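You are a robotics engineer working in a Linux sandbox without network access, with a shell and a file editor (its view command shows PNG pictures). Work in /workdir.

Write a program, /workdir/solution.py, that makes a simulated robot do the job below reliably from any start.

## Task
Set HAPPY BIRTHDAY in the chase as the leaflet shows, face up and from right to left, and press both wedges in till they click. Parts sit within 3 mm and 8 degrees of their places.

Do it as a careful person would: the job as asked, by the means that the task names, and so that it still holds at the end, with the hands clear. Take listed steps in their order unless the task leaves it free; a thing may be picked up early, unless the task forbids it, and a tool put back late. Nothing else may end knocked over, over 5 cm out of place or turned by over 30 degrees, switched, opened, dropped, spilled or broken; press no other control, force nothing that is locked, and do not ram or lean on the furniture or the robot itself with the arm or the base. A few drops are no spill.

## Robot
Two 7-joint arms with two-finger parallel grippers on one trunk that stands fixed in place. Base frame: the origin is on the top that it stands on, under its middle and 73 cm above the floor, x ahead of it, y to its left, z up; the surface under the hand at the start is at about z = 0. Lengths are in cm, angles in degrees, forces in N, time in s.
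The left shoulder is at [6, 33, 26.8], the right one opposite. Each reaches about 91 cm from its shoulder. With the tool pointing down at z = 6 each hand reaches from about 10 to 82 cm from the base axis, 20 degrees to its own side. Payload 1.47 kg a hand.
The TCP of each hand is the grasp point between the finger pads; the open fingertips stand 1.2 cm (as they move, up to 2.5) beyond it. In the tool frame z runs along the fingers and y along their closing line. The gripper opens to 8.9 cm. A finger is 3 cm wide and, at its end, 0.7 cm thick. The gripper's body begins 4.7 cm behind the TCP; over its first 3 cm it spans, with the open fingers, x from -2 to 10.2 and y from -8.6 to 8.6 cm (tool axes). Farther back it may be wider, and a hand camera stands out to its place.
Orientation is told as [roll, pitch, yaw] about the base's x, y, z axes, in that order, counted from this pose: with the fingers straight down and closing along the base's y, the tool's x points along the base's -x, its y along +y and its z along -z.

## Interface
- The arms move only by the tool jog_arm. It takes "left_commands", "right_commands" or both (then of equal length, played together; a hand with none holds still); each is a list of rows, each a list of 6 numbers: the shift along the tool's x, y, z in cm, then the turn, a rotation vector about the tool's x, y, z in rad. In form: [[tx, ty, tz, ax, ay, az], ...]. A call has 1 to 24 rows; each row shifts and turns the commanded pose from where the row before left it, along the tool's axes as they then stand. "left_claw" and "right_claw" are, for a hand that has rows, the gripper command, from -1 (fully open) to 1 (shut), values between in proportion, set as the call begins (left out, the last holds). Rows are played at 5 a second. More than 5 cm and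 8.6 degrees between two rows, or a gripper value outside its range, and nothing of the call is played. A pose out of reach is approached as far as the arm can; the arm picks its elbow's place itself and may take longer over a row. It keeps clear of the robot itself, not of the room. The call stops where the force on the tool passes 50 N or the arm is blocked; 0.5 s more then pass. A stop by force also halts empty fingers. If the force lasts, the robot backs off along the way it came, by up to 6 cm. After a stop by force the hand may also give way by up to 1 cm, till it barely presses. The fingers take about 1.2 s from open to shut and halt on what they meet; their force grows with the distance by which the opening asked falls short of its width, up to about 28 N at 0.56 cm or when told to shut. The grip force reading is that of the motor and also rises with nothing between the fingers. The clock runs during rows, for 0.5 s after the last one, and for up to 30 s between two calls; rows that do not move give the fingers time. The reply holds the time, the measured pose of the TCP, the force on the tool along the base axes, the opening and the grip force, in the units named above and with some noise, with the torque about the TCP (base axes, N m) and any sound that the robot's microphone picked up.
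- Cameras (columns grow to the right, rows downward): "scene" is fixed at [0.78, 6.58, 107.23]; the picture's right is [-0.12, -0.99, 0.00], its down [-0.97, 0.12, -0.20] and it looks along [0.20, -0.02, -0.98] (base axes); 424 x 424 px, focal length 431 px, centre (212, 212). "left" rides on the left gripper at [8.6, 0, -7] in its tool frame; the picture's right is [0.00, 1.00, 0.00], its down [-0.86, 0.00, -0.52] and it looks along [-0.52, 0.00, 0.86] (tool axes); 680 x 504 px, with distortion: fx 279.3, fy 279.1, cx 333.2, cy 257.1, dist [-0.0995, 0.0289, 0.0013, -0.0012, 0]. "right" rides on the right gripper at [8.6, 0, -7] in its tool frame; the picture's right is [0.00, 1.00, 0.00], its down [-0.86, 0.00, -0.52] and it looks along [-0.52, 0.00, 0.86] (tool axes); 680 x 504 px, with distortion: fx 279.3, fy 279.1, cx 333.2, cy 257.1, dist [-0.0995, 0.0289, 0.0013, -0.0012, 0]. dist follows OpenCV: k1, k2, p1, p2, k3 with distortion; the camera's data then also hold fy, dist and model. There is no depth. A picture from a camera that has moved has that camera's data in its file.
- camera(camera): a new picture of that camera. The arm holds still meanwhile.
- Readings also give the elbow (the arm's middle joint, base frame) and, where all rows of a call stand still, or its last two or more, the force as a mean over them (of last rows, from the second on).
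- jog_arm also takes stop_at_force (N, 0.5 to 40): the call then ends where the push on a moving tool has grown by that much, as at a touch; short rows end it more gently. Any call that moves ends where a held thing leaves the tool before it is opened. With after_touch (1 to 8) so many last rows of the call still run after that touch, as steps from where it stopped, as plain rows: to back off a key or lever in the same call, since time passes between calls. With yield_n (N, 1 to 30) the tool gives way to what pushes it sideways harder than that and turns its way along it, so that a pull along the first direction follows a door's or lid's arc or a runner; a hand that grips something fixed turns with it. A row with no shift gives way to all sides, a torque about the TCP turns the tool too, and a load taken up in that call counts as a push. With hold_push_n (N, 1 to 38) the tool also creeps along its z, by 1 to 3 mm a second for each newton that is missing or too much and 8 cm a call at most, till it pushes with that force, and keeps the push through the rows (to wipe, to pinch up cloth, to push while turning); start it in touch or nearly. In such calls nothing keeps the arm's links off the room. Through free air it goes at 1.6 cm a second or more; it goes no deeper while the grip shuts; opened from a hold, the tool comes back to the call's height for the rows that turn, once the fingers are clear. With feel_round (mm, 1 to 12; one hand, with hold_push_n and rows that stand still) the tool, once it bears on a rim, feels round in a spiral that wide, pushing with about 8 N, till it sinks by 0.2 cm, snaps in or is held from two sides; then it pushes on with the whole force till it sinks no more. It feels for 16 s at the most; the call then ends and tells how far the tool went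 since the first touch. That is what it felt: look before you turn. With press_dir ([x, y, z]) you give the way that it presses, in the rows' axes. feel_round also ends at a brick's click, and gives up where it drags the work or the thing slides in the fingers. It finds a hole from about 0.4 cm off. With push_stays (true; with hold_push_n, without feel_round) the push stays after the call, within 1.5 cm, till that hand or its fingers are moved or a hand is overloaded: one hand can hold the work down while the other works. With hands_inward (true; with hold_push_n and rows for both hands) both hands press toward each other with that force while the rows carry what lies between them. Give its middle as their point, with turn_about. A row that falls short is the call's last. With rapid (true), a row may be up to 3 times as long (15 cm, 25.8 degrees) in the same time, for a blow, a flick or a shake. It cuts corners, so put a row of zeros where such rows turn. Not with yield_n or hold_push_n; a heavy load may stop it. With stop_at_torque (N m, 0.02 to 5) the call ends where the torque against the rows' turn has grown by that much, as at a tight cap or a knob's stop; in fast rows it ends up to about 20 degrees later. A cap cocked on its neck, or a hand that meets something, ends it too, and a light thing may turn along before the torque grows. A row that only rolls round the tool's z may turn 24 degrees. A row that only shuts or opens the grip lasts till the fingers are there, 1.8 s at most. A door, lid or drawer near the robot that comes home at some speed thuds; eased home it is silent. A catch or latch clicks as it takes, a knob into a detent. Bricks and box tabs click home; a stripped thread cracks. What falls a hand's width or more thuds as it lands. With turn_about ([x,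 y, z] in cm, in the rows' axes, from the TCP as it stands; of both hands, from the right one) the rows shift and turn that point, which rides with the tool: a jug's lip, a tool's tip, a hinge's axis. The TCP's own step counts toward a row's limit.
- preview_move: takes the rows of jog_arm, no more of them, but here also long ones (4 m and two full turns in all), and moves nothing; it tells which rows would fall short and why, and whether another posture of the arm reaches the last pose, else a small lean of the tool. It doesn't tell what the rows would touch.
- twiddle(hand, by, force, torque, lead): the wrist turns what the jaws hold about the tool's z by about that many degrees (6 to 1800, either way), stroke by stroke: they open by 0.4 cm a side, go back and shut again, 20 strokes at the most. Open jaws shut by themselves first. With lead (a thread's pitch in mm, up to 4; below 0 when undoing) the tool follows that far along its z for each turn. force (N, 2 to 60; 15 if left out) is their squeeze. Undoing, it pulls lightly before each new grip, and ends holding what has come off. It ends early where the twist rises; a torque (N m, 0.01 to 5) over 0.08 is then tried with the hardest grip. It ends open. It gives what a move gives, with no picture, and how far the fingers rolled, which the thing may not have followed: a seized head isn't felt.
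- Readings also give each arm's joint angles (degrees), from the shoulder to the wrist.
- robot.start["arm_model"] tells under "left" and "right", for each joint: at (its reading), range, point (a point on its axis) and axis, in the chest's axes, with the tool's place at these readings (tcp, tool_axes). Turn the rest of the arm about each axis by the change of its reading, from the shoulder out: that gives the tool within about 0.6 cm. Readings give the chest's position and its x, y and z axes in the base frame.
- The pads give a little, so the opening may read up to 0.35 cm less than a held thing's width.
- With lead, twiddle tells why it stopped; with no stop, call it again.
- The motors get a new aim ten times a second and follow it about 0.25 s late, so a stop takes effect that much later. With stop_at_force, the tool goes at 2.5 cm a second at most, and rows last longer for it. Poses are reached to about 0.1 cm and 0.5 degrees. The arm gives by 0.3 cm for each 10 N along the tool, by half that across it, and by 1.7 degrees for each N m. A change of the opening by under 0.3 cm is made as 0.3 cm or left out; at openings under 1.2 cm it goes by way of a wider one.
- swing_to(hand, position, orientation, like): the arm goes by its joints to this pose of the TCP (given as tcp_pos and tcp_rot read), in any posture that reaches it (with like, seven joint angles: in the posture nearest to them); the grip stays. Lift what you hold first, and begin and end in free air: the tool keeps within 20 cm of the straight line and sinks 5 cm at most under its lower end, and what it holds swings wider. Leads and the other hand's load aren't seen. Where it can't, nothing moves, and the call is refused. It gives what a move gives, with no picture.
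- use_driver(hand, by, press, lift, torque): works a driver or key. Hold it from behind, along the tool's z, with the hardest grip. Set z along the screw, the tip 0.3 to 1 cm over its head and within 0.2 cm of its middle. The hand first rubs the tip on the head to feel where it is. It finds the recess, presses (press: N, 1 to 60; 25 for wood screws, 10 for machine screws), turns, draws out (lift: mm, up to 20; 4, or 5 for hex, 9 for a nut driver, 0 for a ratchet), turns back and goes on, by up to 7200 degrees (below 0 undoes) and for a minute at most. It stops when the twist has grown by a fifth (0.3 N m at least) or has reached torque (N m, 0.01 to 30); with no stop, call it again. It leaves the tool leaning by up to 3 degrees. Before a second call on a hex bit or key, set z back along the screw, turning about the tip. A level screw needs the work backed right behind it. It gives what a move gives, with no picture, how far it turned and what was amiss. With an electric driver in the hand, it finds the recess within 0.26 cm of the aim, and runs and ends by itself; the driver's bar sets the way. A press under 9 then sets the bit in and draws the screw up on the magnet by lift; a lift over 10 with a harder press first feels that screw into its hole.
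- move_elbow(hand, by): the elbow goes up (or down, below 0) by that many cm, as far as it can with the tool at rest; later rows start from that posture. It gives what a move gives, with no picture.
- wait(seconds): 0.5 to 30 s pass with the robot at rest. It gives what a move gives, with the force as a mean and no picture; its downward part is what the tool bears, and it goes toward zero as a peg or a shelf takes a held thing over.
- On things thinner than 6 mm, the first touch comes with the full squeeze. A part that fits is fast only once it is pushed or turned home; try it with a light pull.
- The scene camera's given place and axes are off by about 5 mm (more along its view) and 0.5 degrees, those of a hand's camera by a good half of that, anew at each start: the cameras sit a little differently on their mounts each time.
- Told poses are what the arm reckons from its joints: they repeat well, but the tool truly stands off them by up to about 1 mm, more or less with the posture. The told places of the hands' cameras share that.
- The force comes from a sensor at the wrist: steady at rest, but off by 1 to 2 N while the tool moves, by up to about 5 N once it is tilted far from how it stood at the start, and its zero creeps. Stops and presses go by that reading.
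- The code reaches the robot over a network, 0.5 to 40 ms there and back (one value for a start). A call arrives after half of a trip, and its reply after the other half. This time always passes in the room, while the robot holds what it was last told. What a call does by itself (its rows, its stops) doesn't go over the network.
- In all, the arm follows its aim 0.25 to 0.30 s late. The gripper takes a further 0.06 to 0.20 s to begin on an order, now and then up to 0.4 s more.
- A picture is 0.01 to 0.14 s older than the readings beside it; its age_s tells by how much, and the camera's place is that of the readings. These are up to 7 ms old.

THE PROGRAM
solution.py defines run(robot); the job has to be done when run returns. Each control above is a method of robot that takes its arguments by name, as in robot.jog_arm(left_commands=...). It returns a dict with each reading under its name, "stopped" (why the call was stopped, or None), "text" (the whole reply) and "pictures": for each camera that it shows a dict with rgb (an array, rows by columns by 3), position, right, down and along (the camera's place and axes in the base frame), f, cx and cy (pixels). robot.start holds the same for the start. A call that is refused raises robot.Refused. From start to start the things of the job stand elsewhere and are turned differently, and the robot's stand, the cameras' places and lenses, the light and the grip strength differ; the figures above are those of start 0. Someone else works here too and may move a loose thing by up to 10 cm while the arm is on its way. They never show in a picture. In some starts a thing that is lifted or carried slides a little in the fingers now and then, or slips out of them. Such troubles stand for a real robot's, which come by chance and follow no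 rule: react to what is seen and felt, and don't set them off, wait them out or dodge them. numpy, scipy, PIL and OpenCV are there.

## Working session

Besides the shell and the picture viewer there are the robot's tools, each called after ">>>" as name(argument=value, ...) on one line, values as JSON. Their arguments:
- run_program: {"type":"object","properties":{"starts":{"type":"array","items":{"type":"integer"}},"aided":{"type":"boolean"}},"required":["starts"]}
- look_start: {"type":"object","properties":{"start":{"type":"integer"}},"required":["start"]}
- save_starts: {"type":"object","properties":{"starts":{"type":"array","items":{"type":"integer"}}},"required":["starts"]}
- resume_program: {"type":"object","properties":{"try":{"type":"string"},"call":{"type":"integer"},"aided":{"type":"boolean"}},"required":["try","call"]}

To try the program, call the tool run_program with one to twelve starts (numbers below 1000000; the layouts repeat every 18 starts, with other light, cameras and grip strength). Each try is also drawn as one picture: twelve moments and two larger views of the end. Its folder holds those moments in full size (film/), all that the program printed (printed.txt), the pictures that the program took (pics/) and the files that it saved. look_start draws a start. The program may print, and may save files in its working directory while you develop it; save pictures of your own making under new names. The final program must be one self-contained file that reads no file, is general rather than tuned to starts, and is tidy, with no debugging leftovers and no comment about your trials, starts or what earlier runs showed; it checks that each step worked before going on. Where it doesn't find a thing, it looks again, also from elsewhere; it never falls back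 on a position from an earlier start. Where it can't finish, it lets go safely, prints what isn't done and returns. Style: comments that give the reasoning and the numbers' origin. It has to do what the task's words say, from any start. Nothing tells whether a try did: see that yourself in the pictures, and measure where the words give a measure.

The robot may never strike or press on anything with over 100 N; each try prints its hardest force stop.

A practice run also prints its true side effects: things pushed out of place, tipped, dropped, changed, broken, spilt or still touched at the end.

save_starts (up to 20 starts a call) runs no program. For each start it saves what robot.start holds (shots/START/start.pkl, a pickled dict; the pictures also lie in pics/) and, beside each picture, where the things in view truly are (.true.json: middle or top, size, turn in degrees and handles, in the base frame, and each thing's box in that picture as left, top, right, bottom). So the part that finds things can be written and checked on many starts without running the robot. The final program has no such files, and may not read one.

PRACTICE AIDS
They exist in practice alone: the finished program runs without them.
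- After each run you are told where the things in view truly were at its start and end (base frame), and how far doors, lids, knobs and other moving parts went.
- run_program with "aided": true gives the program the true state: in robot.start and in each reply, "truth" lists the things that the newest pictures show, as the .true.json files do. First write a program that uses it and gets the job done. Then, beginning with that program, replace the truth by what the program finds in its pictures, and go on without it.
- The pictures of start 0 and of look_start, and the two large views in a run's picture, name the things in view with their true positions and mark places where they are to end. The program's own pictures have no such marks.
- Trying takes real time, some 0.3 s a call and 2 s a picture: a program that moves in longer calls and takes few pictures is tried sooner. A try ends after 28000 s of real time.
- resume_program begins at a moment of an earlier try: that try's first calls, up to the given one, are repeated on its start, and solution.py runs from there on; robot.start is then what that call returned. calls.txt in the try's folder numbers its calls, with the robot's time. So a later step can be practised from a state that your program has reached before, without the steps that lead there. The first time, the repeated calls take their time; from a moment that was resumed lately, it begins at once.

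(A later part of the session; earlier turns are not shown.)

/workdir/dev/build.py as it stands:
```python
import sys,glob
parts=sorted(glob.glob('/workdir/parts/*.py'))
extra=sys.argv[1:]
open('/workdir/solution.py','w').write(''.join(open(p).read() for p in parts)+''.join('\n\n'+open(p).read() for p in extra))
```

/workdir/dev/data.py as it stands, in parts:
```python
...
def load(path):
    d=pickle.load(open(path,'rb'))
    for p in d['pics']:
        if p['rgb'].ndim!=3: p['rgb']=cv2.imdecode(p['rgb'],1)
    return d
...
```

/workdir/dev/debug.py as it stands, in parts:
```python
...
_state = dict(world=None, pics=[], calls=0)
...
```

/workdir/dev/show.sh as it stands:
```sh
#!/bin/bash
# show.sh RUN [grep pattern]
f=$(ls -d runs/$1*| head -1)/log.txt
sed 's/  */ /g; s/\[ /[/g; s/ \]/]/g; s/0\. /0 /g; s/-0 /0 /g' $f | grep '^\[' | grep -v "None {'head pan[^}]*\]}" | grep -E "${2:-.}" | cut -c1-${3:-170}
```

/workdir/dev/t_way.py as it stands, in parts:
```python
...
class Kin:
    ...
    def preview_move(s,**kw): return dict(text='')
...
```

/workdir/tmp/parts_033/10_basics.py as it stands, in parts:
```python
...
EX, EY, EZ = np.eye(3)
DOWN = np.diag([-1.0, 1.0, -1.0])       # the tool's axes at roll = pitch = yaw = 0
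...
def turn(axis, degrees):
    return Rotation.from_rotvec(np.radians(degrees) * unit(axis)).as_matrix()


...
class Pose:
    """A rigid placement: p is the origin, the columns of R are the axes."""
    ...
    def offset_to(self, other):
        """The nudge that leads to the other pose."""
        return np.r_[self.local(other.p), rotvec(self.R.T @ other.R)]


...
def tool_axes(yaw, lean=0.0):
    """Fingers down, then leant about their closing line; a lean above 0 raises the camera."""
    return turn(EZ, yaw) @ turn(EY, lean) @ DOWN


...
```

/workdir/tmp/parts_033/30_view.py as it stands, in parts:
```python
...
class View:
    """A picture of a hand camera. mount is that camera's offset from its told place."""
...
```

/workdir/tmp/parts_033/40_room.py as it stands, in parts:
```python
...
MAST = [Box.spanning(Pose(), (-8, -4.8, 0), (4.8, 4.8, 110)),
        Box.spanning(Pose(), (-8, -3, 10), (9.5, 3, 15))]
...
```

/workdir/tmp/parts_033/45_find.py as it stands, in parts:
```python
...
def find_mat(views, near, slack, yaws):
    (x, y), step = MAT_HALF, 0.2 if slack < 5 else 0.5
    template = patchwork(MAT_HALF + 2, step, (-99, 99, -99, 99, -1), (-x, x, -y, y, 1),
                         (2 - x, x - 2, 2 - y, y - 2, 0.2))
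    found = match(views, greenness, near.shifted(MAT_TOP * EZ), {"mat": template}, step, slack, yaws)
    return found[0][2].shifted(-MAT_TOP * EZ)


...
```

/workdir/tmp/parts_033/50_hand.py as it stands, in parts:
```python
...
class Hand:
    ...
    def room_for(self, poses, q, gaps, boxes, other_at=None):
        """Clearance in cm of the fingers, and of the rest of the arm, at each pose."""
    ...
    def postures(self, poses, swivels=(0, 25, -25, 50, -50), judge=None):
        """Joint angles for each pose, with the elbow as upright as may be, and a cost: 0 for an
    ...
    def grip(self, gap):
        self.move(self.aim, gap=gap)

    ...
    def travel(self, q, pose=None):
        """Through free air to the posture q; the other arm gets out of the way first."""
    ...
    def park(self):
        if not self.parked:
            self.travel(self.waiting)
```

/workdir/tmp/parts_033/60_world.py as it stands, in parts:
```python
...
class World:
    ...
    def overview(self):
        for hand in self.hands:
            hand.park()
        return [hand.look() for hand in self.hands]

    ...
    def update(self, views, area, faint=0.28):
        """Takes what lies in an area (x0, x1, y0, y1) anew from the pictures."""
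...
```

```bash
cd /workdir; dev/show.sh 033_start5 . 200 | awk '/B slipped/{f=1} f' | grep -v "feel\| chase \|sits\|held 0" | head -60; grep -c . runs/033_start5/log.txt; for s in 7 14 17; do dev/show.sh 033_start$s "wedge top|press|stopped" 90 | cut -d' ' -f4- | grep -v "held thing" | sed 's/\[[^]]*\] \(None\|snap\)/\1/' | tr '\n' ';'; echo; done
```

```text
[375 p77 576s] TROUBLE the B slipped out of the fingers
[375 p77 576s] DROPPED [27.78 -24.23 8.75] [9.65 -2.07 6.75]
[387 p83 591s] astray merit 0.91 [-7.6 -2.7 1.2]
[387 p83 591s] astray (np.float64(0.34), array([-8.27, -2.18, 1.65]), array([29. , 35.12, 86.39]))
[387 p83 591s] looking for B ['wedge', 'A', 'I', 'R', 'Y', 'T', 'D', 'wedge', 'H'] [array([13.78, -30.03, 1.1])]
[400 p88 614s] examined [14.58 -30.23 1.1] 4 [('I', 0.26), ('A', 0.46), ('wedge', 0.0), ('block', 0.56)]
[400 p88 614s] looking for B ['wedge', 'A', 'I', 'R', 'Y', 'T', 'D', 'wedge', 'H', 'block'] []
[401 p88 614s] ! refused swing_to [15. -27. 8.] [72. 29. 0 115. 97. 40 -135.]
[403 p88 625s] ! refused swing_to [15. -27. 8.] [72. 29. 0 115. 97. 40 -135.]
[404 p88 625s] TROUBLE the left arm has no way there
[404 p88 625s] looking for B ['wedge', 'A', 'I', 'R', 'Y', 'T', 'D', 'wedge', 'H', 'block'] []
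[415 p92 638s] examined [13.53 -29.56 1.] 4 [('I', 0.28), ('A', 0.5), ('wedge', 0.0), ('block', 0.63)]
[415 p92 638s] looking for B ['wedge', 'A', 'I', 'R', 'Y', 'T', 'D', 'wedge', 'H', 'block'] []
[416 p92 638s] ! refused swing_to [15. -27. 8.] [55. 30 25. 114. 44. 20 92.]
[418 p92 669s] ! refused swing_to [15. -27. 8.] [55. 30 25. 114. 44. 20 92.]
[420 p92 671s] ! refused swing_to [15. -27. 8.] [55. 30 25. 114. 44. 20 92.]
[422 p92 672s] ! refused swing_to [15. -27. 8.] [55. 30 25. 114. 44. 20 92.]
[423 p92 672s] TROUBLE the left arm has no way there
[423 p92 672s] looking for B ['wedge', 'A', 'I', 'R', 'Y', 'T', 'D', 'wedge', 'H', 'block'] []
[433 p96 687s] examined [13.5 -29.57 1.] 4 [('B', 0.71), ('A', 0.48), ('wedge', 0.0), ('block', 0.65)]
[433 p96 687s] make room B [13.52 -29.62 1.] []
[437 p97 705s] pick T right True 0.69 [0 -0.04 0.02 -1.01 0 -0.] [17.68 -35.54 1.] False 1.9
[440 p97 708s] gripped True 3.48 2.15
[450 p101 724s] examined [17.68 -35.54 1.] 4 [('star', 0.39), ('A', 0.45), ('T', 0.67), ('wedge', 0.0), ('block', 0.6)]
[450 p101 724s] make room B [13.45 -29.53 1.] []
[454 p102 746s] pick T right True 0.67 [0.32 -0.02 -0.12 0.08 -2.76 -11.83] [17.7 -35.38 1.27] False 3.0
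[455 p102 746s] ! refused swing_to [16. -28. 9.] [34. -15. 0 163. -5. 76. 156.]
[457 p102 777s] ! refused swing_to [16. -28. 9.] [34. -15. 0 163. -5. 76. 156.]
[459 p102 779s] ! refused swing_to [16. -28. 9.] [34. -15. 0 163. -5. 76. 156.]
[460 p102 779s] ! refused swing_to [17. -29. 9.] [31. -17. -5. 163. -6. 75. 117.]
[462 p102 780s] ! refused swing_to [17. -29. 9.] [31. -17. -5. 163. -6. 75. 117.]
[463 p102 780s] TROUBLE the right arm has no way there
[464 p102 780s] ! refused swing_to [16. -28. 9.] [34. -15. 0 163. -5. 76. -24.]
[466 p102 812s] ! refused swing_to [16. -28. 9.] [34. -15. 0 163. -5. 76. -24.]
[468 p102 813s] ! refused swing_to [16. -28. 9.] [34. -15. 0 163. -5. 76. -24.]
[469 p102 813s] ! refused swing_to [16. -29. 9.] [34. -16. -1. 163. -5. 76. -8.]
[470 p102 813s] TROUBLE the right arm has no way there
[475 p103 843s] pick B left True 0.71 [-0.1 -0.07 -0.04 -0.28 3.53 -0.94] [13.42 -29.48 1.32] False 6.9
[477 p103 843s] ! other posture [69. 35. 0 101. 64. 48. 85.] [69. 33. 1. 104. 64. 45. -92.]
[477 p103 843s] ! swing_to stopped (left hand): the arm was blocked (hand on the robot's body); the commanded pose is now the measured one {}
[477 p103 867s] TROUBLE the left arm was held up on its way
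[477 p103 867s] make room B [13.42 -29.48 1.32] []
[482 p104 885s] pick T right True 0.67 [0 -0.09 -0.07 2.34 0 0.] [17.82 -35.56 1.] False 3.5
[485 p104 889s] gripped True 3.48 2.15
[495 p108 908s] examined [17.82 -35.56 1.] 4 [('star', 0.38), ('A', 0.46), ('T', 0.64), ('wedge', 0.0), ('block', 0.63)]
[495 p108 908s] make room B [13.5 -29.48 1.32] []
[500 p109 927s] pick T left True 0.64 [0 -0.16 0.01 -0.78 0 -0.] [17.69 -35.57 1.] False 3.9
[500 p109 927s] make room B [13.29 -29.58 1.34] [array([19.39, -38.86, 1.1])]
[503 p110 931s] make room B [13.29 -29.58 1.34] []
[507 p111 941s] pick T left True 0.64 [0 0.01 -0.04 -0.21 0 0.] [17.67 -35.52 1.] False 3.6
[511 p111 945s] gripped False 2.6 2.6
[521 p112 960s] put [-0.11 -0.08 0 0.04 -0.39 0.1]
[523 p112 962s] make room B [13.27 -29.58 1.31] []
[537 p116 981s] examined [13.27 -29.58 1.31] 4 [('I', 0.22), ('A', 0.53), ('B', 0.09), ('wedge', 0.0), ('block', 0.59)]
[537 p116 981s] TROUBLE neither hand can take the B
[537 p116 981s] looking for B ['wedge', 'A', 'I', 'R', 'Y', 'D', 'wedge', 'H', 'T', 'block'] []
[538 p116 981s] ! refused swing_to [15. -27. 8.] [72. 29. 0 115. 98. 40 -135.]
[539 p116 981s] ! refused swing_to [16. -28. 8.] [69. 33. 2. 104. 67. 45. -121.]
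[541 p116 992s] ! refused swing_to [16. -28. 8.] [69. 33. 2. 104. 67. 45. -121.]
[542 p116 992s] TROUBLE the left arm has no way there
221
! jog_arm stopped in row 1 (right hand): it sank and bears again, or is held;wedge top [0.04 0.08 0.1];press 10 [0.07 0.1 0.09] None;press 18 [0.08 0.12 0.07] None;press 26 [0.04 0.09 -0.03] snap;wedge top [-0.03 -0.01 0.12];press 10 [0.01 0.02 0.1] None;press 18 [0.03 0.01 0.09] None;press 26 [0.04 0.01 0.08] None;press 32 [-0.01 -0.02 -0.] snap;
! jog_arm stopped in row 1 (right hand): it sank and bears again, or is held;wedge top [0.02 -0.01 0.15];press 10 [0.04 -0.04 0.13] None;press 18 [0.06 -0.03 0.12] None;press 26 [0.02 0.01 -0.] snap;wedge top [0 0 0.12];press 10 [0.06 0.09 0.11] None;press 18 [0.01 0.03 -0.] snap;
! jog_arm stopped in row 1 (left hand): it sank and bears again, or is held ;wedge top [0.02 0.06 0.1];press 10 [0.05 0.14 0.11] None;press 18 [0.01 0.07 -0.01] snap;wedge top [-0.05 0.01 0.1];press 10 [-0.02 -0.09 0.07] None;press 18 [-0.04 -0.02 -0.04] snap;
```

```bash
cd /workdir && cat > dev/probe3.py <<'E'
def run(robot):
    _state.update(pics=[], calls=0, log=open('log.txt','w'))
    w = World(robot)
    views = [View(robot.start["pictures"][h.name], h.gap, h.mount) for h in w.hands]
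    w.mat = find_mat(views, Pose((35, 0, 0)), 35, range(-30, 31, 2))
    w.overview()
    rng = np.random.default_rng(1); out = []
    for hand, base in ((w.hands[0], w.hands[1]), (w.hands[1], w.hands[1]), (w.hands[1], w.hands[0])):
        sh = base.chain.shoulder; sg = np.sign(sh[1])
        hand.other.park(); hand.grip(3.5)
        home = Pose((30, sg * 20, 12), DOWN)
        hand.travel(hand.postures([home])[0][0], home)
        n = 0
        while n < 330:
            r, az = rng.uniform(7.5, 19), -sg * rng.uniform(-20, 100)
            tip = sh * (1, 1, 0) + turn(EZ, az) @ (r, 0, rng.choice([0.6, 5.6]))
            R = tool_axes(az + rng.uniform(-100, 100), 0)
            lean = rng.uniform(-20, 60); flip = rng.integers(2)
            R = R @ turn(EY, -lean) if (R @ turn(EY, -30))[:2, 2] @ turn(EZ, az)[:2, 0] < 0 else R @ turn(EY, lean)
            R = R @ turn(EZ, 180 * flip)
            pose = Pose(tip - R[:, 2] * 2.5, R)
            q, cost = hand.postures([pose])
            if not np.isfinite(cost[0]): continue
            f, rest = hand.room_for([pose], q, [3.5], MAST)
            if rest[0] < -2.5 or rest[0] > 6: continue
            n += 1
            rows = []
            at = hand.aim
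            for there in (Pose(at.p + (pose.p - sh) * (0, 0, 0), pose.R), pose):
                row = at.offset_to(there); rows.append([*row[:3].tolist(), *np.radians(row[3:]).tolist()]); at = there
            try: text = robot.preview_move(**{f"{hand.name}_commands": rows})["text"]
            except robot.Refused as e: text = 'REF ' + str(e)
            out.append(dict(hand=hand.name, base=base.name, p=pose.p, R=pose.R, q=q[0], rest=rest[0], text=text, other=hand.other.joints, r=r, lean=lean, flip=flip))
    pickle.dump(out, open('probe.pkl', 'wb'))
E
python3 dev/build.py dev/debug.py dev/probe3.py
```

```text
(no output)
```

>>> run_program(starts=[5], aided=true)

```text
start 5: the program ran to its end; ended at 62 s after 1003 calls; force stops 0; side effects: none; picture: runs/034_start5/film.png
truly, at the start (base frame, cm): type chase middle [29.7, -14.5, 1.9], turned -90.0 degrees; spacing bar middle [44.5, -12.8, 1.6], turned 102.0 degrees; star block middle [42.5, -33.9, 2.1], turned 115.0 degrees; letter h block middle [31.9, 23.6, 2.1], turned 155.0 degrees; letter a block middle [21.2, -1.2, 2.1], turned -136.0 degrees; letter p block middle [47.4, 19.2, 2.1], turned 116.0 degrees; letter p block middle [40.8, -47.6, 2.1], turned -44.0 degrees; letter y block middle [27.3, 24.5, 2.1], turned -123.0 degrees; star block middle [13.0, 20.8, 1.2], turned -36.0 degrees; letter b block middle [37.5, 17.8, 2.1], turned 2.0 degrees; letter i block middle [38.5, -5.1, 2.1], turned 168.0 degrees; letter r block middle [12.8, -18.9, 1.2], turned 89.0 degrees; letter t block middle [17.6, -35.5, 1.0], turned 121.0 degrees; letter h block middle [34.6, -42.9, 2.1], turned -35.0 degrees; letter d block middle [31.0, -35.0, 2.1], turned -151.0 degrees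; letter a block middle [44.1, -39.8, 2.1], turned 173.0 degrees
truly, at the end (base frame, cm): type chase middle [29.7, -14.5, 1.9], turned -90.0 degrees; spacing bar middle [44.5, -12.8, 1.6], turned 102.0 degrees; star block middle [42.5, -33.9, 2.1], turned 115.0 degrees; letter h block middle [31.9, 23.6, 2.1], turned 155.0 degrees; letter a block middle [21.2, -1.2, 2.1], turned -136.0 degrees; letter p block middle [47.4, 19.2, 2.1], turned 116.0 degrees; letter p block middle [40.8, -47.6, 2.1], turned -44.0 degrees; letter y block middle [27.3, 24.5, 2.1], turned -123.0 degrees; star block middle [13.0, 20.8, 1.2], turned -36.0 degrees; letter b block middle [37.5, 17.8, 2.1], turned 2.0 degrees; letter i block middle [38.5, -5.1, 2.1], turned 168.0 degrees; letter r block middle [12.8, -18.9, 1.2], turned 89.0 degrees; letter t block middle [17.6, -35.5, 1.0], turned 121.0 degrees; letter h block middle [34.6, -42.9, 2.1], turned -35.0 degrees; letter d block middle [31.0, -35.0, 2.1], turned -151.0 degrees; letter a block middle [44.1, -39.8, 2.1], turned 173.0 degrees
```

```bash
cd /workdir && python3 - <<'E'
import pickle,re,collections,numpy as np
D=pickle.load(open('runs/034_start5/probe.pkl','rb'))
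c=collections.Counter()
for d in D:
    t=re.sub(r'-?\d+\.?\d*','#',d['text']); c[(d['hand'],d['base'],t[:330])]+=1
for k,v in c.most_common(22): print(v,k)
print(D[0]['other'],D[-1]['other'])
E
```

```text
233 ('right', 'right', 'every row is in reach')
210 ('right', 'left', 'every row is in reach')
183 ('left', 'right', 'every row is in reach')
83 ('left', 'right', 'left hand would fall short: row #, # (row #: joint # at its end (# is at the shoulder); short by # cm and # degrees; another posture of the arm reaches the last pose)')
61 ('right', 'left', 'right hand would fall short: row #, # (row #: joint # at its end (# is at the shoulder); short by # cm and # degrees; another posture of the arm reaches the last pose)')
37 ('right', 'right', 'right hand would fall short: row #, # (row #: joint #, # at its end (# is at the shoulder); short by # cm and # degrees; another posture of the arm reaches the last pose)')
29 ('right', 'right', "right hand would fall short: row # (row #: the arm would meet the robot's body; short by # cm and # degrees; no clear posture reaches the last pose from here)")
18 ('left', 'right', "left hand would fall short: row # (row #: the arm would meet the robot's body; short by # cm and # degrees; no clear posture reaches the last pose from here; it does with the tool turned by [#, #, #] degrees about the base axes)")
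16 ('right', 'left', "right hand would fall short: row # (row #: the arm would meet the robot's body; short by # cm and # degrees; no clear posture reaches the last pose from here)")
15 ('right', 'left', "right hand would fall short: row # (row #: the arm would meet the robot's body; short by # cm and # degrees; no clear posture reaches the last pose from here; it does with the tool turned by [#, #, #] degrees about the base axes)")
12 ('left', 'right', "left hand would fall short: row # (row #: the arm would meet the robot's body; short by # cm and # degrees; no clear posture reaches the last pose from here)")
11 ('left', 'right', 'left hand would fall short: row #, # (row #: joint # at its end (# is at the shoulder); short by # cm and # degrees; no clear posture reaches the last pose from here)')
10 ('right', 'right', "right hand would fall short: row # (row #: the arm would meet the robot's body; short by # cm and # degrees; no clear posture reaches the last pose from here; it does with the tool turned by [#, #, #] degrees about the base axes)")
9 ('right', 'right', 'right hand would fall short: row #, # (row #: joint #, # at its end (# is at the shoulder); short by # cm and # degrees; no clear posture reaches the last pose from here)')
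9 ('right', 'left', 'right hand would fall short: row #, # (row #: joint # at its end (# is at the shoulder); short by # cm and # degrees; no clear posture reaches the last pose from here)')
5 ('left', 'right', 'left hand would fall short: row #, # (row #: the arm is stretched; short by # cm and # degrees; another posture of the arm reaches the last pose)')
5 ('right', 'right', 'right hand would fall short: row #, # (row #: joint # at its end (# is at the shoulder); short by # cm and # degrees; another posture of the arm reaches the last pose)')
5 ('right', 'left', 'right hand would fall short: row # (row #: the arm would meet the other arm; short by # cm and # degrees; no clear posture reaches the last pose from here; it does with the tool turned by [#, #, #] degrees about the base axes)')
4 ('left', 'right', 'left hand would fall short: row #, # (row #: joint # at its end (# is at the shoulder); short by # cm and # degrees; no clear posture reaches the last pose from here; it does with the tool turned by [#, #, #] degrees about the base axes)')
4 ('left', 'right', 'left hand would fall short: row # (row #: the arm is stretched; short by # cm and # degrees; another posture of the arm reaches the last pose)')
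4 ('right', 'left', 'right hand would fall short: row #, # (row #: joint #, # at its end (# is at the shoulder); short by # cm and # degrees; another posture of the arm reaches the last pose)')
4 ('right', 'left', 'right hand would fall short: row #, # (row #: the arm is stretched; short by # cm and # degrees; another posture of the arm reaches the last pose)')
[ 12.9 -56.1   0.4 122.   -4.3  94.3  12. ] [ 13.7 -56.    0.  121.8  -4.5  94.5  12.3]
```

```bash
cd /workdir; ls; wc -l parts/*.py; grep -n "log(" parts/*.py
```

```text
dev
parts
pics
runs
shots
solution.py
start0
tmp
   120 parts/10_basics.py
    54 parts/20_chain.py
    81 parts/30_view.py
   107 parts/33_fit.py
   117 parts/35_shapes.py
    70 parts/40_room.py
   119 parts/45_find.py
    36 parts/46_spots.py
   271 parts/47_recognise.py
    71 parts/48_astray.py
   322 parts/50_hand.py
   382 parts/60_world.py
   234 parts/70_plan.py
   516 parts/80_job.py
  2500 total
parts/45_find.py:7:    return np.log(rgb + 8) @ (-1.0, 1.0, 0.0)
parts/45_find.py:15:    return np.log(rgb + 8) @ (0.3, -1.3, 1.0)
parts/46_spots.py:28:        light = cv2.GaussianBlur(np.log(rgb.mean(2) + 8), (0, 0), 0.7)
parts/47_recognise.py:139:    down, right = np.gradient(cv2.GaussianBlur(np.log(view.rgb + 20), (0, 0), 1), axis=(0, 1))
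parts/48_astray.py:42:    log("  astray merit", round(float(merit.max()), 2), chase.local(middles[merit.argmax()]))
parts/60_world.py:80:                log("no look:", trouble, q)
parts/60_world.py:260:        log("examined", point, len(views), [(t.kind, round(float(t.score), 2)) for t in (*blocks, wedge, plain)])
parts/60_world.py:319:        log("  astray", thing and (round(thing.score, 2), self.chase.local(thing.centre), rotvec(self.chase.R.T @ thing.pose.R)))
parts/60_world.py:339:        log("  chase", round(support, 2), self.chase.offset_to(pose))
parts/60_world.py:368:        log("  sits", part.kind, np.round(max(found, default=0), 2))
parts/80_job.py:34:        log("pick", thing.kind, hand.name, thing in world.loose, round(thing.score, 2), off, thing.centre, move.final, round(move.cost, 1))
parts/80_job.py:48:        log("  gripped", blocked, hand.gap, grasp.width)
parts/80_job.py:138:        log("  held", round(first, 2), round(support, 2), gripped.offset_to(pose))
parts/80_job.py:159:        log("  put", goal.offset_to(thing.pose))
parts/80_job.py:195:        log("    feel", np.array(goal), stopped, self.where(), "F", self.hand.force @ self.world.chase.R)
parts/80_job.py:230:                log("    felt", self.where())
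parts/80_job.py:339:        log("make room", thing.kind, thing.centre, world.doubts)
parts/80_job.py:356:        log("looking for", kind, [t.kind for t in world.loose], world.doubts)
parts/80_job.py:428:        log("  wedge top", hand.pose.p - tool.p)
parts/80_job.py:440:                log("  press", push, hand.pose.p - tool.p, hand.force, world.readings.get("heard"))
parts/80_job.py:473:                log("TROUBLE", trouble if isinstance(trouble, Trouble) else traceback.format_exc())
parts/80_job.py:475:                    log("DROPPED", trouble.thing.centre, world.chase.local(trouble.thing.centre))
parts/80_job.py:501:                log([(t.kind, round(float(t.score), 2)) for t in self.world.loose], self.world.doubts)
```

```bash
cd /workdir; cat parts/10_basics.py parts/20_chain.py parts/50_hand.py
```

```text
import collections
import copy
import dataclasses
import functools
import itertools

import cv2
import numpy as np
from scipy import ndimage
from scipy.linalg import block_diag
from scipy.optimize import least_squares
from scipy.sparse.csgraph import dijkstra
from scipy.spatial.transform import Rotation

EX, EY, EZ = np.eye(3)
DOWN = np.diag([-1.0, 1.0, -1.0])       # the tool's axes at roll = pitch = yaw = 0


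def unit(v):
    v = np.asarray(v, float)
    return v / np.linalg.norm(v, axis=-1, keepdims=True)


def turn(axis, degrees):
    return Rotation.from_rotvec(np.radians(degrees) * unit(axis)).as_matrix()


def rotvec(R):
    """Rotation vector in degrees."""
    return Rotation.from_matrix(R).as_rotvec(degrees=True)


def spin(vector):
    """Matrix of a rotation vector in degrees."""
    return Rotation.from_rotvec(vector, degrees=True).as_matrix()


def wrap(degrees):
    return (degrees + 180.0) % 360.0 - 180.0


def bearing(v):
    return np.degrees(np.arctan2(v[..., 1], v[..., 0]))


def swing(a, b):
    """Rotation vector (degrees) of the shortest turn that takes direction a to b."""
    c = np.cross(a, b)
    s = np.linalg.norm(c)
    return c * np.degrees(np.arctan2(s, a @ b)) / max(s, 1e-9)


class Pose:
    """A rigid placement: p is the origin, the columns of R are the axes."""

    def __init__(self, p=(0, 0, 0), R=np.eye(3)):
        self.p, self.R = np.array(p, float), np.array(R, float)

    def __matmul__(self, other):
        return Pose(self(other.p), self.R @ other.R)

    def __call__(self, points):
        return np.asarray(points, float) @ self.R.T + self.p

    def local(self, points):
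        return (np.asarray(points, float) - self.p) @ self.R

    def inverse(self):
        return Pose(-self.p @ self.R, self.R.T)

    def shifted(self, by):
        return Pose(self.p + by, self.R)

    def nudged(self, d):
        """Shifted by d[:3] (cm) and turned by d[3:] (degrees), both in its own axes."""
        return Pose(self(d[:3]), self.R @ spin(d[3:]))

    def offset_to(self, other):
        """The nudge that leads to the other pose."""
        return np.r_[self.local(other.p), rotvec(self.R.T @ other.R)]


def flat_pose(x, y, z, yaw):
    return Pose((x, y, z), turn(EZ, yaw))


def tool_axes(yaw, lean=0.0):
    """Fingers down, then leant about their closing line; a lean above 0 raises the camera."""
    return turn(EZ, yaw) @ turn(EY, lean) @ DOWN


def box_corners(low, high):
    return np.array(list(itertools.product(*zip(low, high))), float)


class Box:
    """A solid, as an obstacle and as something that hides what lies behind it."""

    def __init__(self, pose, half):
        self.pose, self.half = pose, np.array(half, float)

    @staticmethod
    def spanning(frame, low, high):
        low, high = np.array(low, float), np.array(high, float)
        return Box(frame @ Pose((low + high) / 2), (high - low) / 2)

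    def corners(self, margin=0.0):
        return self.pose(box_corners(-self.half - margin, self.half + margin))

    def distance(self, points):
        """Distance of points from the box, below 0 inside."""
        d = abs(self.pose.local(points)) - self.half
        return np.linalg.norm(np.maximum(d, 0), axis=-1) + np.minimum(d.max(-1), 0)

    def hides(self, points, eye):
        """Whether the line of sight to each point passes through it; its own skin is seen."""
        a, half = self.pose.local(points), self.half - 0.02
        way = self.pose.local(eye) - a + 1e-9
        enter, leave = np.sort([(-half - a) / way, (half - a) / way], axis=0)
        return np.maximum(enter.max(-1), 0) < np.minimum(leave.min(-1), 1)


# ---------------------------------------------------------------- the arm's joints

class Chain:
    """Forward and inverse kinematics from robot.start["arm_model"], for many poses at once."""

    def __init__(self, model, chest):
        self.at = np.array(model["at"], float)
        self.limits = np.array(model["range"], float)
        self.points = chest(model["point"])
        self.axes = unit(np.array(model["axis"]) @ chest.R.T)
        self.tool = chest @ Pose(model["tcp"], np.array(model["tool_axes"]).T)
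        self.shoulder = self.points[0]

    def forward(self, q):
        """Points on the seven axes, the axes, the TCP and the tool's axes for rows of angles."""
        n = len(q)
        R, t = np.tile(np.eye(3), (n, 1, 1)), np.zeros((n, 3))
        points, axes = np.empty((n, 7, 3)), np.empty((n, 7, 3))
        for i, (point, axis) in enumerate(zip(self.points, self.axes)):
            points[:, i], axes[:, i] = R @ point + t, R @ axis
            R = R @ spin((q[:, i] - self.at[i])[:, None] * axis)
            t = points[:, i] - R @ point
        return points, axes, R @ self.tool.p + t, R @ self.tool.R

    def inverse(self, poses, swivel=0.0, seed=None):
        """Angles that reach the poses with the third joint held at swivel (0: elbow on top).

        Also gives each solution's distance from the joints' limits in degrees, below 0 where
        the pose is out of reach.
        """
        p, R = np.array([a.p for a in poses]), np.array([a.R for a in poses])
        if seed is None:
            # An elbow-up posture that faces the wrist, which lies 25 cm behind the TCP.
            q = np.tile([0.0, 10.0, 0.0, 120.0, 0.0, 50.0, 0.0], (len(p), 1))
            q[:, 0] = bearing(p - 25 * R[:, :, 2] - self.shoulder) * self.axes[0, 2] - swivel
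            q[:, 2] = swivel
            _, axes, _, have = self.forward(q)
            q[:, 6] = (bearing(R[:, :, 1]) - bearing(have[:, :, 1])) * np.sign(axes[:, 6, 2])
        else:
            q = np.array(seed, float)
        free = [0, 1, 3, 4, 5, 6]
        for _ in range(25):
            points, axes, tcp, have = self.forward(q)
            # 20 cm for a radian weighs turns and shifts about alike.
            miss = np.c_[p - tcp, 20 * np.radians(rotvec(R @ have.transpose(0, 2, 1)))]
            J = np.concatenate([np.cross(axes, tcp[:, None] - points), 20 * axes], 2)[:, free]
            step = np.degrees(np.linalg.solve(J @ J.transpose(0, 2, 1) + np.eye(6),
                                              J @ miss[:, :, None])[:, :, 0])
            q[:, free] += step / np.maximum(1, abs(step).max(1, keepdims=True) / 20)
        q = wrap(q)
        margin = np.minimum(q - self.limits[:, 0], self.limits[:, 1] - q).min(1)
        return q, np.where(np.linalg.norm(miss, axis=1) < 0.1, margin, -90.0)


# ---------------------------------------------------------------- moving one hand

class Trouble(Exception):
    """A step did not work; the caller tries it another way or gives up safely."""


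class Dropped(Trouble):
    """A part has left the fingers; thing is where it was last held."""

    def __init__(self, thing):
        super().__init__(f"the {thing.kind} slipped out of the fingers")
        self.thing = thing


class ChaseMoved(Trouble):
    """The chase has to be found again."""


class Missing(Exception):
    """No search has brought a part to light, so there is no use in trying on."""


ROOMY = (2.0, 1.5, 1.5)         # the clearances (see room_at) that a swing has to keep


def lifted(pose, height):
    """Raised as steeply as the open fingers can slide along a part."""
    return pose.shifted(height * unit(EZ - pose.R[:, 1] * pose.R[2, 1]))


class Hand:
    """One arm with its gripper and camera. world holds the readings and the obstacles."""

    def __init__(self, world, name):
        self.world, self.robot, self.name = world, world.robot, name
        start = self.robot.start
        chest = Pose(start["chest position"], np.array(start["chest axes"]).T)
        self.chain = Chain(start["arm_model"][name], chest)
        self.aim = self.pose            # the commanded pose, which rows start from
        self.mount = np.zeros(6)        # the camera's offset from its told place
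        self.gain = np.ones(3)          # takes the colour cast out of its pictures
        self.held = None                # the Thing in its fingers, posed in the tool frame
        self.other = None
        self.trail = []                 # the postures that it has passed
        # It waits high over its own side, from where its camera sees the whole table.
        waiting = Pose(self.chain.shoulder * (1, 0.9, 0) + (22, 0, 48), tool_axes(180, 20))
        self.waiting = self.postures([waiting])[0][0]

    def reading(self, key):
        return self.world.readings[f"{self.name}_{key}"]

    @property
    def pose(self):
        angles = Rotation.from_euler("xyz", self.reading("tcp_rot"), degrees=True)
        return Pose(self.reading("tcp_pos"), angles.as_matrix() @ DOWN)

    @property
    def joints(self):
        return np.array(self.reading("joint angles"), float)

    @property
    def gap(self):
        return round(float(self.reading("finger_gap")), 2)

    @property
    def force(self):
        return np.array(self.reading("ft_force"), float)

    @property
    def parked(self):
        return abs(self.joints - self.waiting).max() < 10

    def note(self, reply):
        self.world.readings = reply
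        self.world.clicks += any(word in reply.get("heard", "") for word in ("snap", "click"))
        if self.held and (self.gap < 0.8 or "left the tool" in (reply["stopped"] or "")):
            lost, self.held, self.aim = self.held, None, self.pose
            raise Dropped(lost.moved(self.pose))

    def look(self):
        picture = self.robot.camera(camera=self.name)["pictures"][self.name]
        # The pads give, so on a held part they stand wider than the opening reads.
        return View(picture, self.gap + 0.25 * bool(self.held), self.mount, self.gain)

    def poses_at(self, q):
        return [Pose(p, R) for p, R in zip(*self.chain.forward(np.atleast_2d(q))[2:])]

    # ---- planning

    def room_for(self, poses, q, gaps, boxes, other_at=None):
        """Clearance in cm of the fingers, and of the rest of the arm, at each pose."""
        other_at = self.other.waiting if other_at is None else other_at
        fingers, hand = (np.array([placed(pose, balls(gap)) for pose, gap in zip(poses, gaps)])
                         for balls in (finger_points, hand_balls))
        mine = np.concatenate([hand, arm_balls(self.chain, q)], 1)
        theirs = np.r_[placed(self.other.poses_at(other_at)[0], hand_balls(self.other.gap)),
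                       arm_balls(self.other.chain, other_at[None])[0], [(*self.other.chain.shoulder, 7.5)]]
        apart = np.linalg.norm(mine[:, :, None, :3] - theirs[:, :3], axis=3) - mine[:, :, None, 3] - theirs[:, 3]
        rest = np.minimum(clearance(mine, boxes), apart.min((1, 2)))
        # Both arms stand on columns of 4.5 cm radius; the robot itself keeps 2 to 3 cm off them.
        both = np.concatenate([fingers, hand], 1)
        for shoulder in (self.chain.shoulder, self.other.chain.shoulder):
            off = both[..., :3] - shoulder
            off[..., 2] = np.maximum(off[..., 2], 0)
            rest = np.minimum(rest, (np.linalg.norm(off, axis=2) - both[..., 3]).min(1) - 7.0)
        return clearance(fingers, boxes), rest

    def postures(self, poses, swivels=(0, 25, -25, 50, -50), judge=None):
        """Joint angles for each pose, with the elbow as upright as may be, and a cost: 0 for an
        easy posture, infinite where there is none. judge(indices, angles) adds to the cost."""
        best, cost = np.zeros((len(poses), 7)), np.full(len(poses), np.inf)
        for swivel in swivels:
            todo = np.flatnonzero(cost > 0.5 + abs(swivel) / 50)
            if not len(todo):
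                break
            q, margin = self.chain.inverse([poses[i] for i in todo], swivel)
            price = abs(swivel) / 50 + np.maximum(0, 14 - margin) / 8
            # An almost straight elbow can't follow small corrections.
            able = (margin > 4) & (q[:, 3] > 28)
            price[~able] = np.inf
            if judge and able.any():
                price[able] += judge(todo[able], q[able])
            better = price < cost[todo]
            best[todo[better]], cost[todo[better]] = q[better], price[better]
        return best, cost

    # ---- straight moves

    def rows(self, path, step):
        rows, at = [], self.aim
        for goal in path:
            d, start = at.offset_to(goal), at
            # Just under the limits of 5 cm and 8.6 degrees a row.
            n = int(max(1, np.ceil(np.linalg.norm(d[:3]) / step), np.ceil(np.linalg.norm(d[3:]) / 8.4)))
            for k in range(1, n + 1):
                there = start.nudged(d * k / n)
                row = at.offset_to(there)
                rows.append([*row[:3].tolist(), *np.radians(row[3:]).tolist()])
                at = there
        return rows

    def can_follow(self, *path):
        rows = self.rows(path, 4.0)[:24]
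        return "fall short" not in self.robot.preview_move(**{f"{self.name}_commands": rows})["text"]

    def move(self, *path, step=3.0, gap=None, rests=0, **options):
        """Straight lines through the poses, then rows at rest. Tells whether the robot stopped on the way."""
        rows, start = self.rows(path, step) + [[0.0] * 6] * rests, self.aim
        if gap is not None:
            options[f"{self.name}_claw"] = float(np.clip(1 - gap / 4.45, -1, 1))
        for i in range(0, len(rows), 24):
            self.note(self.robot.jog_arm(**{f"{self.name}_commands": rows[i:i + 24]}, **options))
            if self.world.readings["stopped"]:
                self.aim = self._stopped_on([start, *path])
                return True
        self._arrived(path[-1])
        return False

    def _stopped_on(self, path):
        """After a stop the commanded pose lies on the path, as far along as the tool got."""
        spots = [a.nudged(a.offset_to(b) * share) for a, b in zip(path, path[1:])
                 for share in np.linspace(0, 1, 200)]
        here = self.pose
        spot = min(spots, key=lambda spot: np.linalg.norm(spot.p - here.p))
        off = spot.offset_to(here)
        on_line = "row's line" in self.world.readings["stopped"]
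        return spot if on_line and np.linalg.norm(off[:3]) < 0.4 and np.linalg.norm(off[3:]) < 1 else here

    def _arrived(self, goal):
        off = goal.offset_to(self.pose)
        # Poses are met to 0.1 cm and 0.5 degrees; far more than that, and the arm fell short.
        self.aim = goal if np.linalg.norm(off[:3]) < 1.5 and np.linalg.norm(off[3:]) < 3 else self.pose

    def arrive(self, *path, **options):
        if self.move(*path, **options) or np.linalg.norm(self.pose.p - path[-1].p) > 0.5:
            raise Trouble(f"the {self.name} hand did not get where it was sent")

    def grip(self, gap):
        self.move(self.aim, gap=gap)

    # ---- long moves

    def swing(self, q, pose=None):
        """Evenly in the joints to the posture q. With its pose given, it also comes to rest there."""
        path = np.array([at.p for at in self.poses_at(np.linspace(self.joints, q, 9))])
        goal = pose or self.poses_at(q)[0]
        angles = Rotation.from_matrix(goal.R @ DOWN).as_euler("xyz", degrees=True)
        # Where a swing would stray 20 cm from the straight line or sink by 5, the robot seeks a
        # way of its own, unaware of the room. So such swings are halved well before that.
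        direct = (np.linalg.norm(path - np.linspace(path[0], path[-1], 9), axis=1).max() < 12
                  and path[:, 2].min() > path[[0, -1], 2].min() - 3)
        if direct:
            try:
                self.note(self.robot.swing_to(hand=self.name, position=goal.p.tolist(),
                                              orientation=angles.tolist(), like=q.tolist()))
            except self.robot.Refused:
                direct = False
        if not direct:
            if abs(q - self.joints).max() > 30:
                self.swing((q + self.joints) / 2)
                return self.swing(q, pose)
            # Rows may go closer to the robot's own body than swings.
            if self.can_follow(goal):
                return self.arrive(goal)
            raise Trouble(f"the {self.name} arm has no way there")
        if self.world.readings["stopped"]:
            self.aim = self.pose
            raise Trouble(f"the {self.name} arm was held up on its way")
        self.aim = goal
        # The call can return while the arm is still catching up.
        for _ in range(3 * bool(pose)):
            off = pose.offset_to(self.pose)
            if np.linalg.norm(off[:3]) > 0.15 or np.linalg.norm(off[3:]) > 0.6:
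                self.note(self.robot.wait(seconds=0.5))

    def room_at(self, q, boxes):
        """For rows of joint angles: the clearance of the fingers with their load, that of the rest
        of the arm, and the hand's height over all that may lie about unseen."""
        poses = self.poses_at(q)
        if self.other.held:
            boxes = [*boxes, self.other.held.moved(self.other.pose).box]
        fingers, rest = self.room_for(poses, q, [self.gap] * len(q), boxes, self.other.joints)
        balls = np.r_[finger_points(self.gap), hand_balls(self.gap)]
        if self.held:
            load = np.pad(self.held.box.corners(), ((0, 0), (0, 1)))
            fingers = np.minimum(fingers, clearance(np.array([placed(pose, load) for pose in poses]), boxes))
            balls = np.r_[balls, load]
        height = clearance(np.array([placed(pose, balls) for pose in poses]), ()) - (MAT_TOP + ROW_DEPTH)
        return np.c_[fingers, rest, height]

    def course(self, a, b):
        """The postures between two, or None. A load goes on a straight line, which keeps it low
        and over the table; an empty hand goes evenly in the joints."""
        q = np.linspace(a, b, 4 + int(abs(b - a)[:6].max() / 3 + abs(b - a)[6] / 15))
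        if not self.held:
            return q
        poses = self.poses_at(q)
        line = np.linspace(poses[0].p, poses[-1].p, len(q))
        q, margin = self.chain.inverse([Pose(p, pose.R) for p, pose in zip(line, poses)], seed=q)
        return q if margin.min() > -1 and abs(np.diff(q, axis=0)).max() < 20 else None

    def is_clear(self, a, b, boxes):
        q = self.course(a, b)
        if q is None:
            return False
        room = self.room_at(q, boxes)
        # The ends were checked by whoever chose them; the way between needs more room.
        return (room.min(0) > np.min([ROOMY, room[0] - 0.3, room[-1] - 0.3], 0)).all()

    def stations(self, q, boxes):
        """Roomy postures that a way to q may pass: beside both ends, and all over the mat."""
        ends, mat = np.array([self.joints, q]), self.world.mat
        shifts = [(0, 0, 3), (0, 0, 9), (7, 0, 2), (13, 0, 6), (-6, 0, 3), (3, 8, 3), (3, -8, 3)]
        beside = [pose.shifted(shift) for pose in self.poses_at(ends) for shift in shifts]
        beside, margin = self.chain.inverse(beside, seed=np.repeat(ends, len(shifts), 0))
        grid = itertools.product((-13, -1), range(-30, 31, 15), (11,) if self.held else (11, 28))
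        over, reached = self.chain.inverse([Pose(mat(point), DOWN) for point in grid])
        # With the fingers straight down, the last joint may stand as it does at either end.
        found = [beside[margin > 2]] + [np.c_[over[:, :6], np.full(len(over), end[6])][reached > -90] for end in ends]
        if not self.held:
            # The second joint lifts the hand. The way that the arm came also leads back.
            found += [ends - 14 * np.eye(7)[1], [self.waiting, *self.trail[-20:]]]
        found = np.concatenate(found)
        found = found[((found > self.chain.limits[:, 0] + 2) & (found < self.chain.limits[:, 1] - 2)).all(1)]
        return found[(self.room_at(found, boxes) > ROOMY).all(1)]

    def way_to(self, q):
        """The postures to pass on the shortest clear way, or None. Legs are checked only as needed."""
        boxes = self.world.obstacles()
        if self.is_clear(self.joints, q, boxes):
            return [q]
        nodes = np.r_[[self.joints, q], self.stations(q, boxes)]
        # Each leg counts as 30 degrees more, so that there are few of them.
        length = (abs(nodes[:, None] - nodes) * (1, 1, 1, 1, 1, 1, 0.3)).max(2) + 30
        clear = functools.cache(lambda a, b: self.is_clear(nodes[a], nodes[b], boxes))
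        for _ in range(200):
            before, way = dijkstra(length, indices=0, return_predecessors=True)[1], [1]
            if before[1] < 0:
                break
            while way[0]:
                way.insert(0, before[way[0]])
            blocked = next((leg for leg in zip(way, way[1:]) if not clear(*leg)), None)
            if blocked is None:
                return list(nodes[way[1:]])
            length[blocked] = 0
        return None

    def short_swings(self, way):
        """A load's way in steps of about 9 cm, in which it never gets fast."""
        steps = []
        for a, b in zip([self.joints, *way], way):
            q = self.course(a, b)
            start, end = self.poses_at(np.array([a, b]))
            n = int(max(np.linalg.norm(end.p - start.p) / 9, abs(b - a)[:6].max() / 30, abs(b - a)[6] / 90)) + 1
            steps += list(q[np.linspace(0, len(q) - 1, n + 1).round().astype(int)[1:]])
        return steps

    def travel(self, q, pose=None):
        """Through free air to the posture q; the other arm gets out of the way first."""
        if pose is not None:
            self.other.park()
        # After a step that was broken off, the fingers may still be down among the parts.
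        if self.room_at(self.joints[None], self.world.obstacles())[0, [0, 2]].min() < 0.5:
            self.move(lifted(self.pose, 3.0), step=1.0)
        for _ in range(3):
            way = self.way_to(q)
            if way is None:
                break
            self.trail += [self.joints, *way[:-1]]
            for via in (self.short_swings(way) if self.held else way)[:-1]:
                self.swing(via)
                if abs(self.joints - via).max() > 30:       # the robot chose a posture of its own
                    break
            else:
                return self.swing(q, pose or self.poses_at(q)[0])
        raise Trouble(f"the {self.name} arm finds no clear way")

    def park(self):
        if not self.parked:
            self.travel(self.waiting)
```

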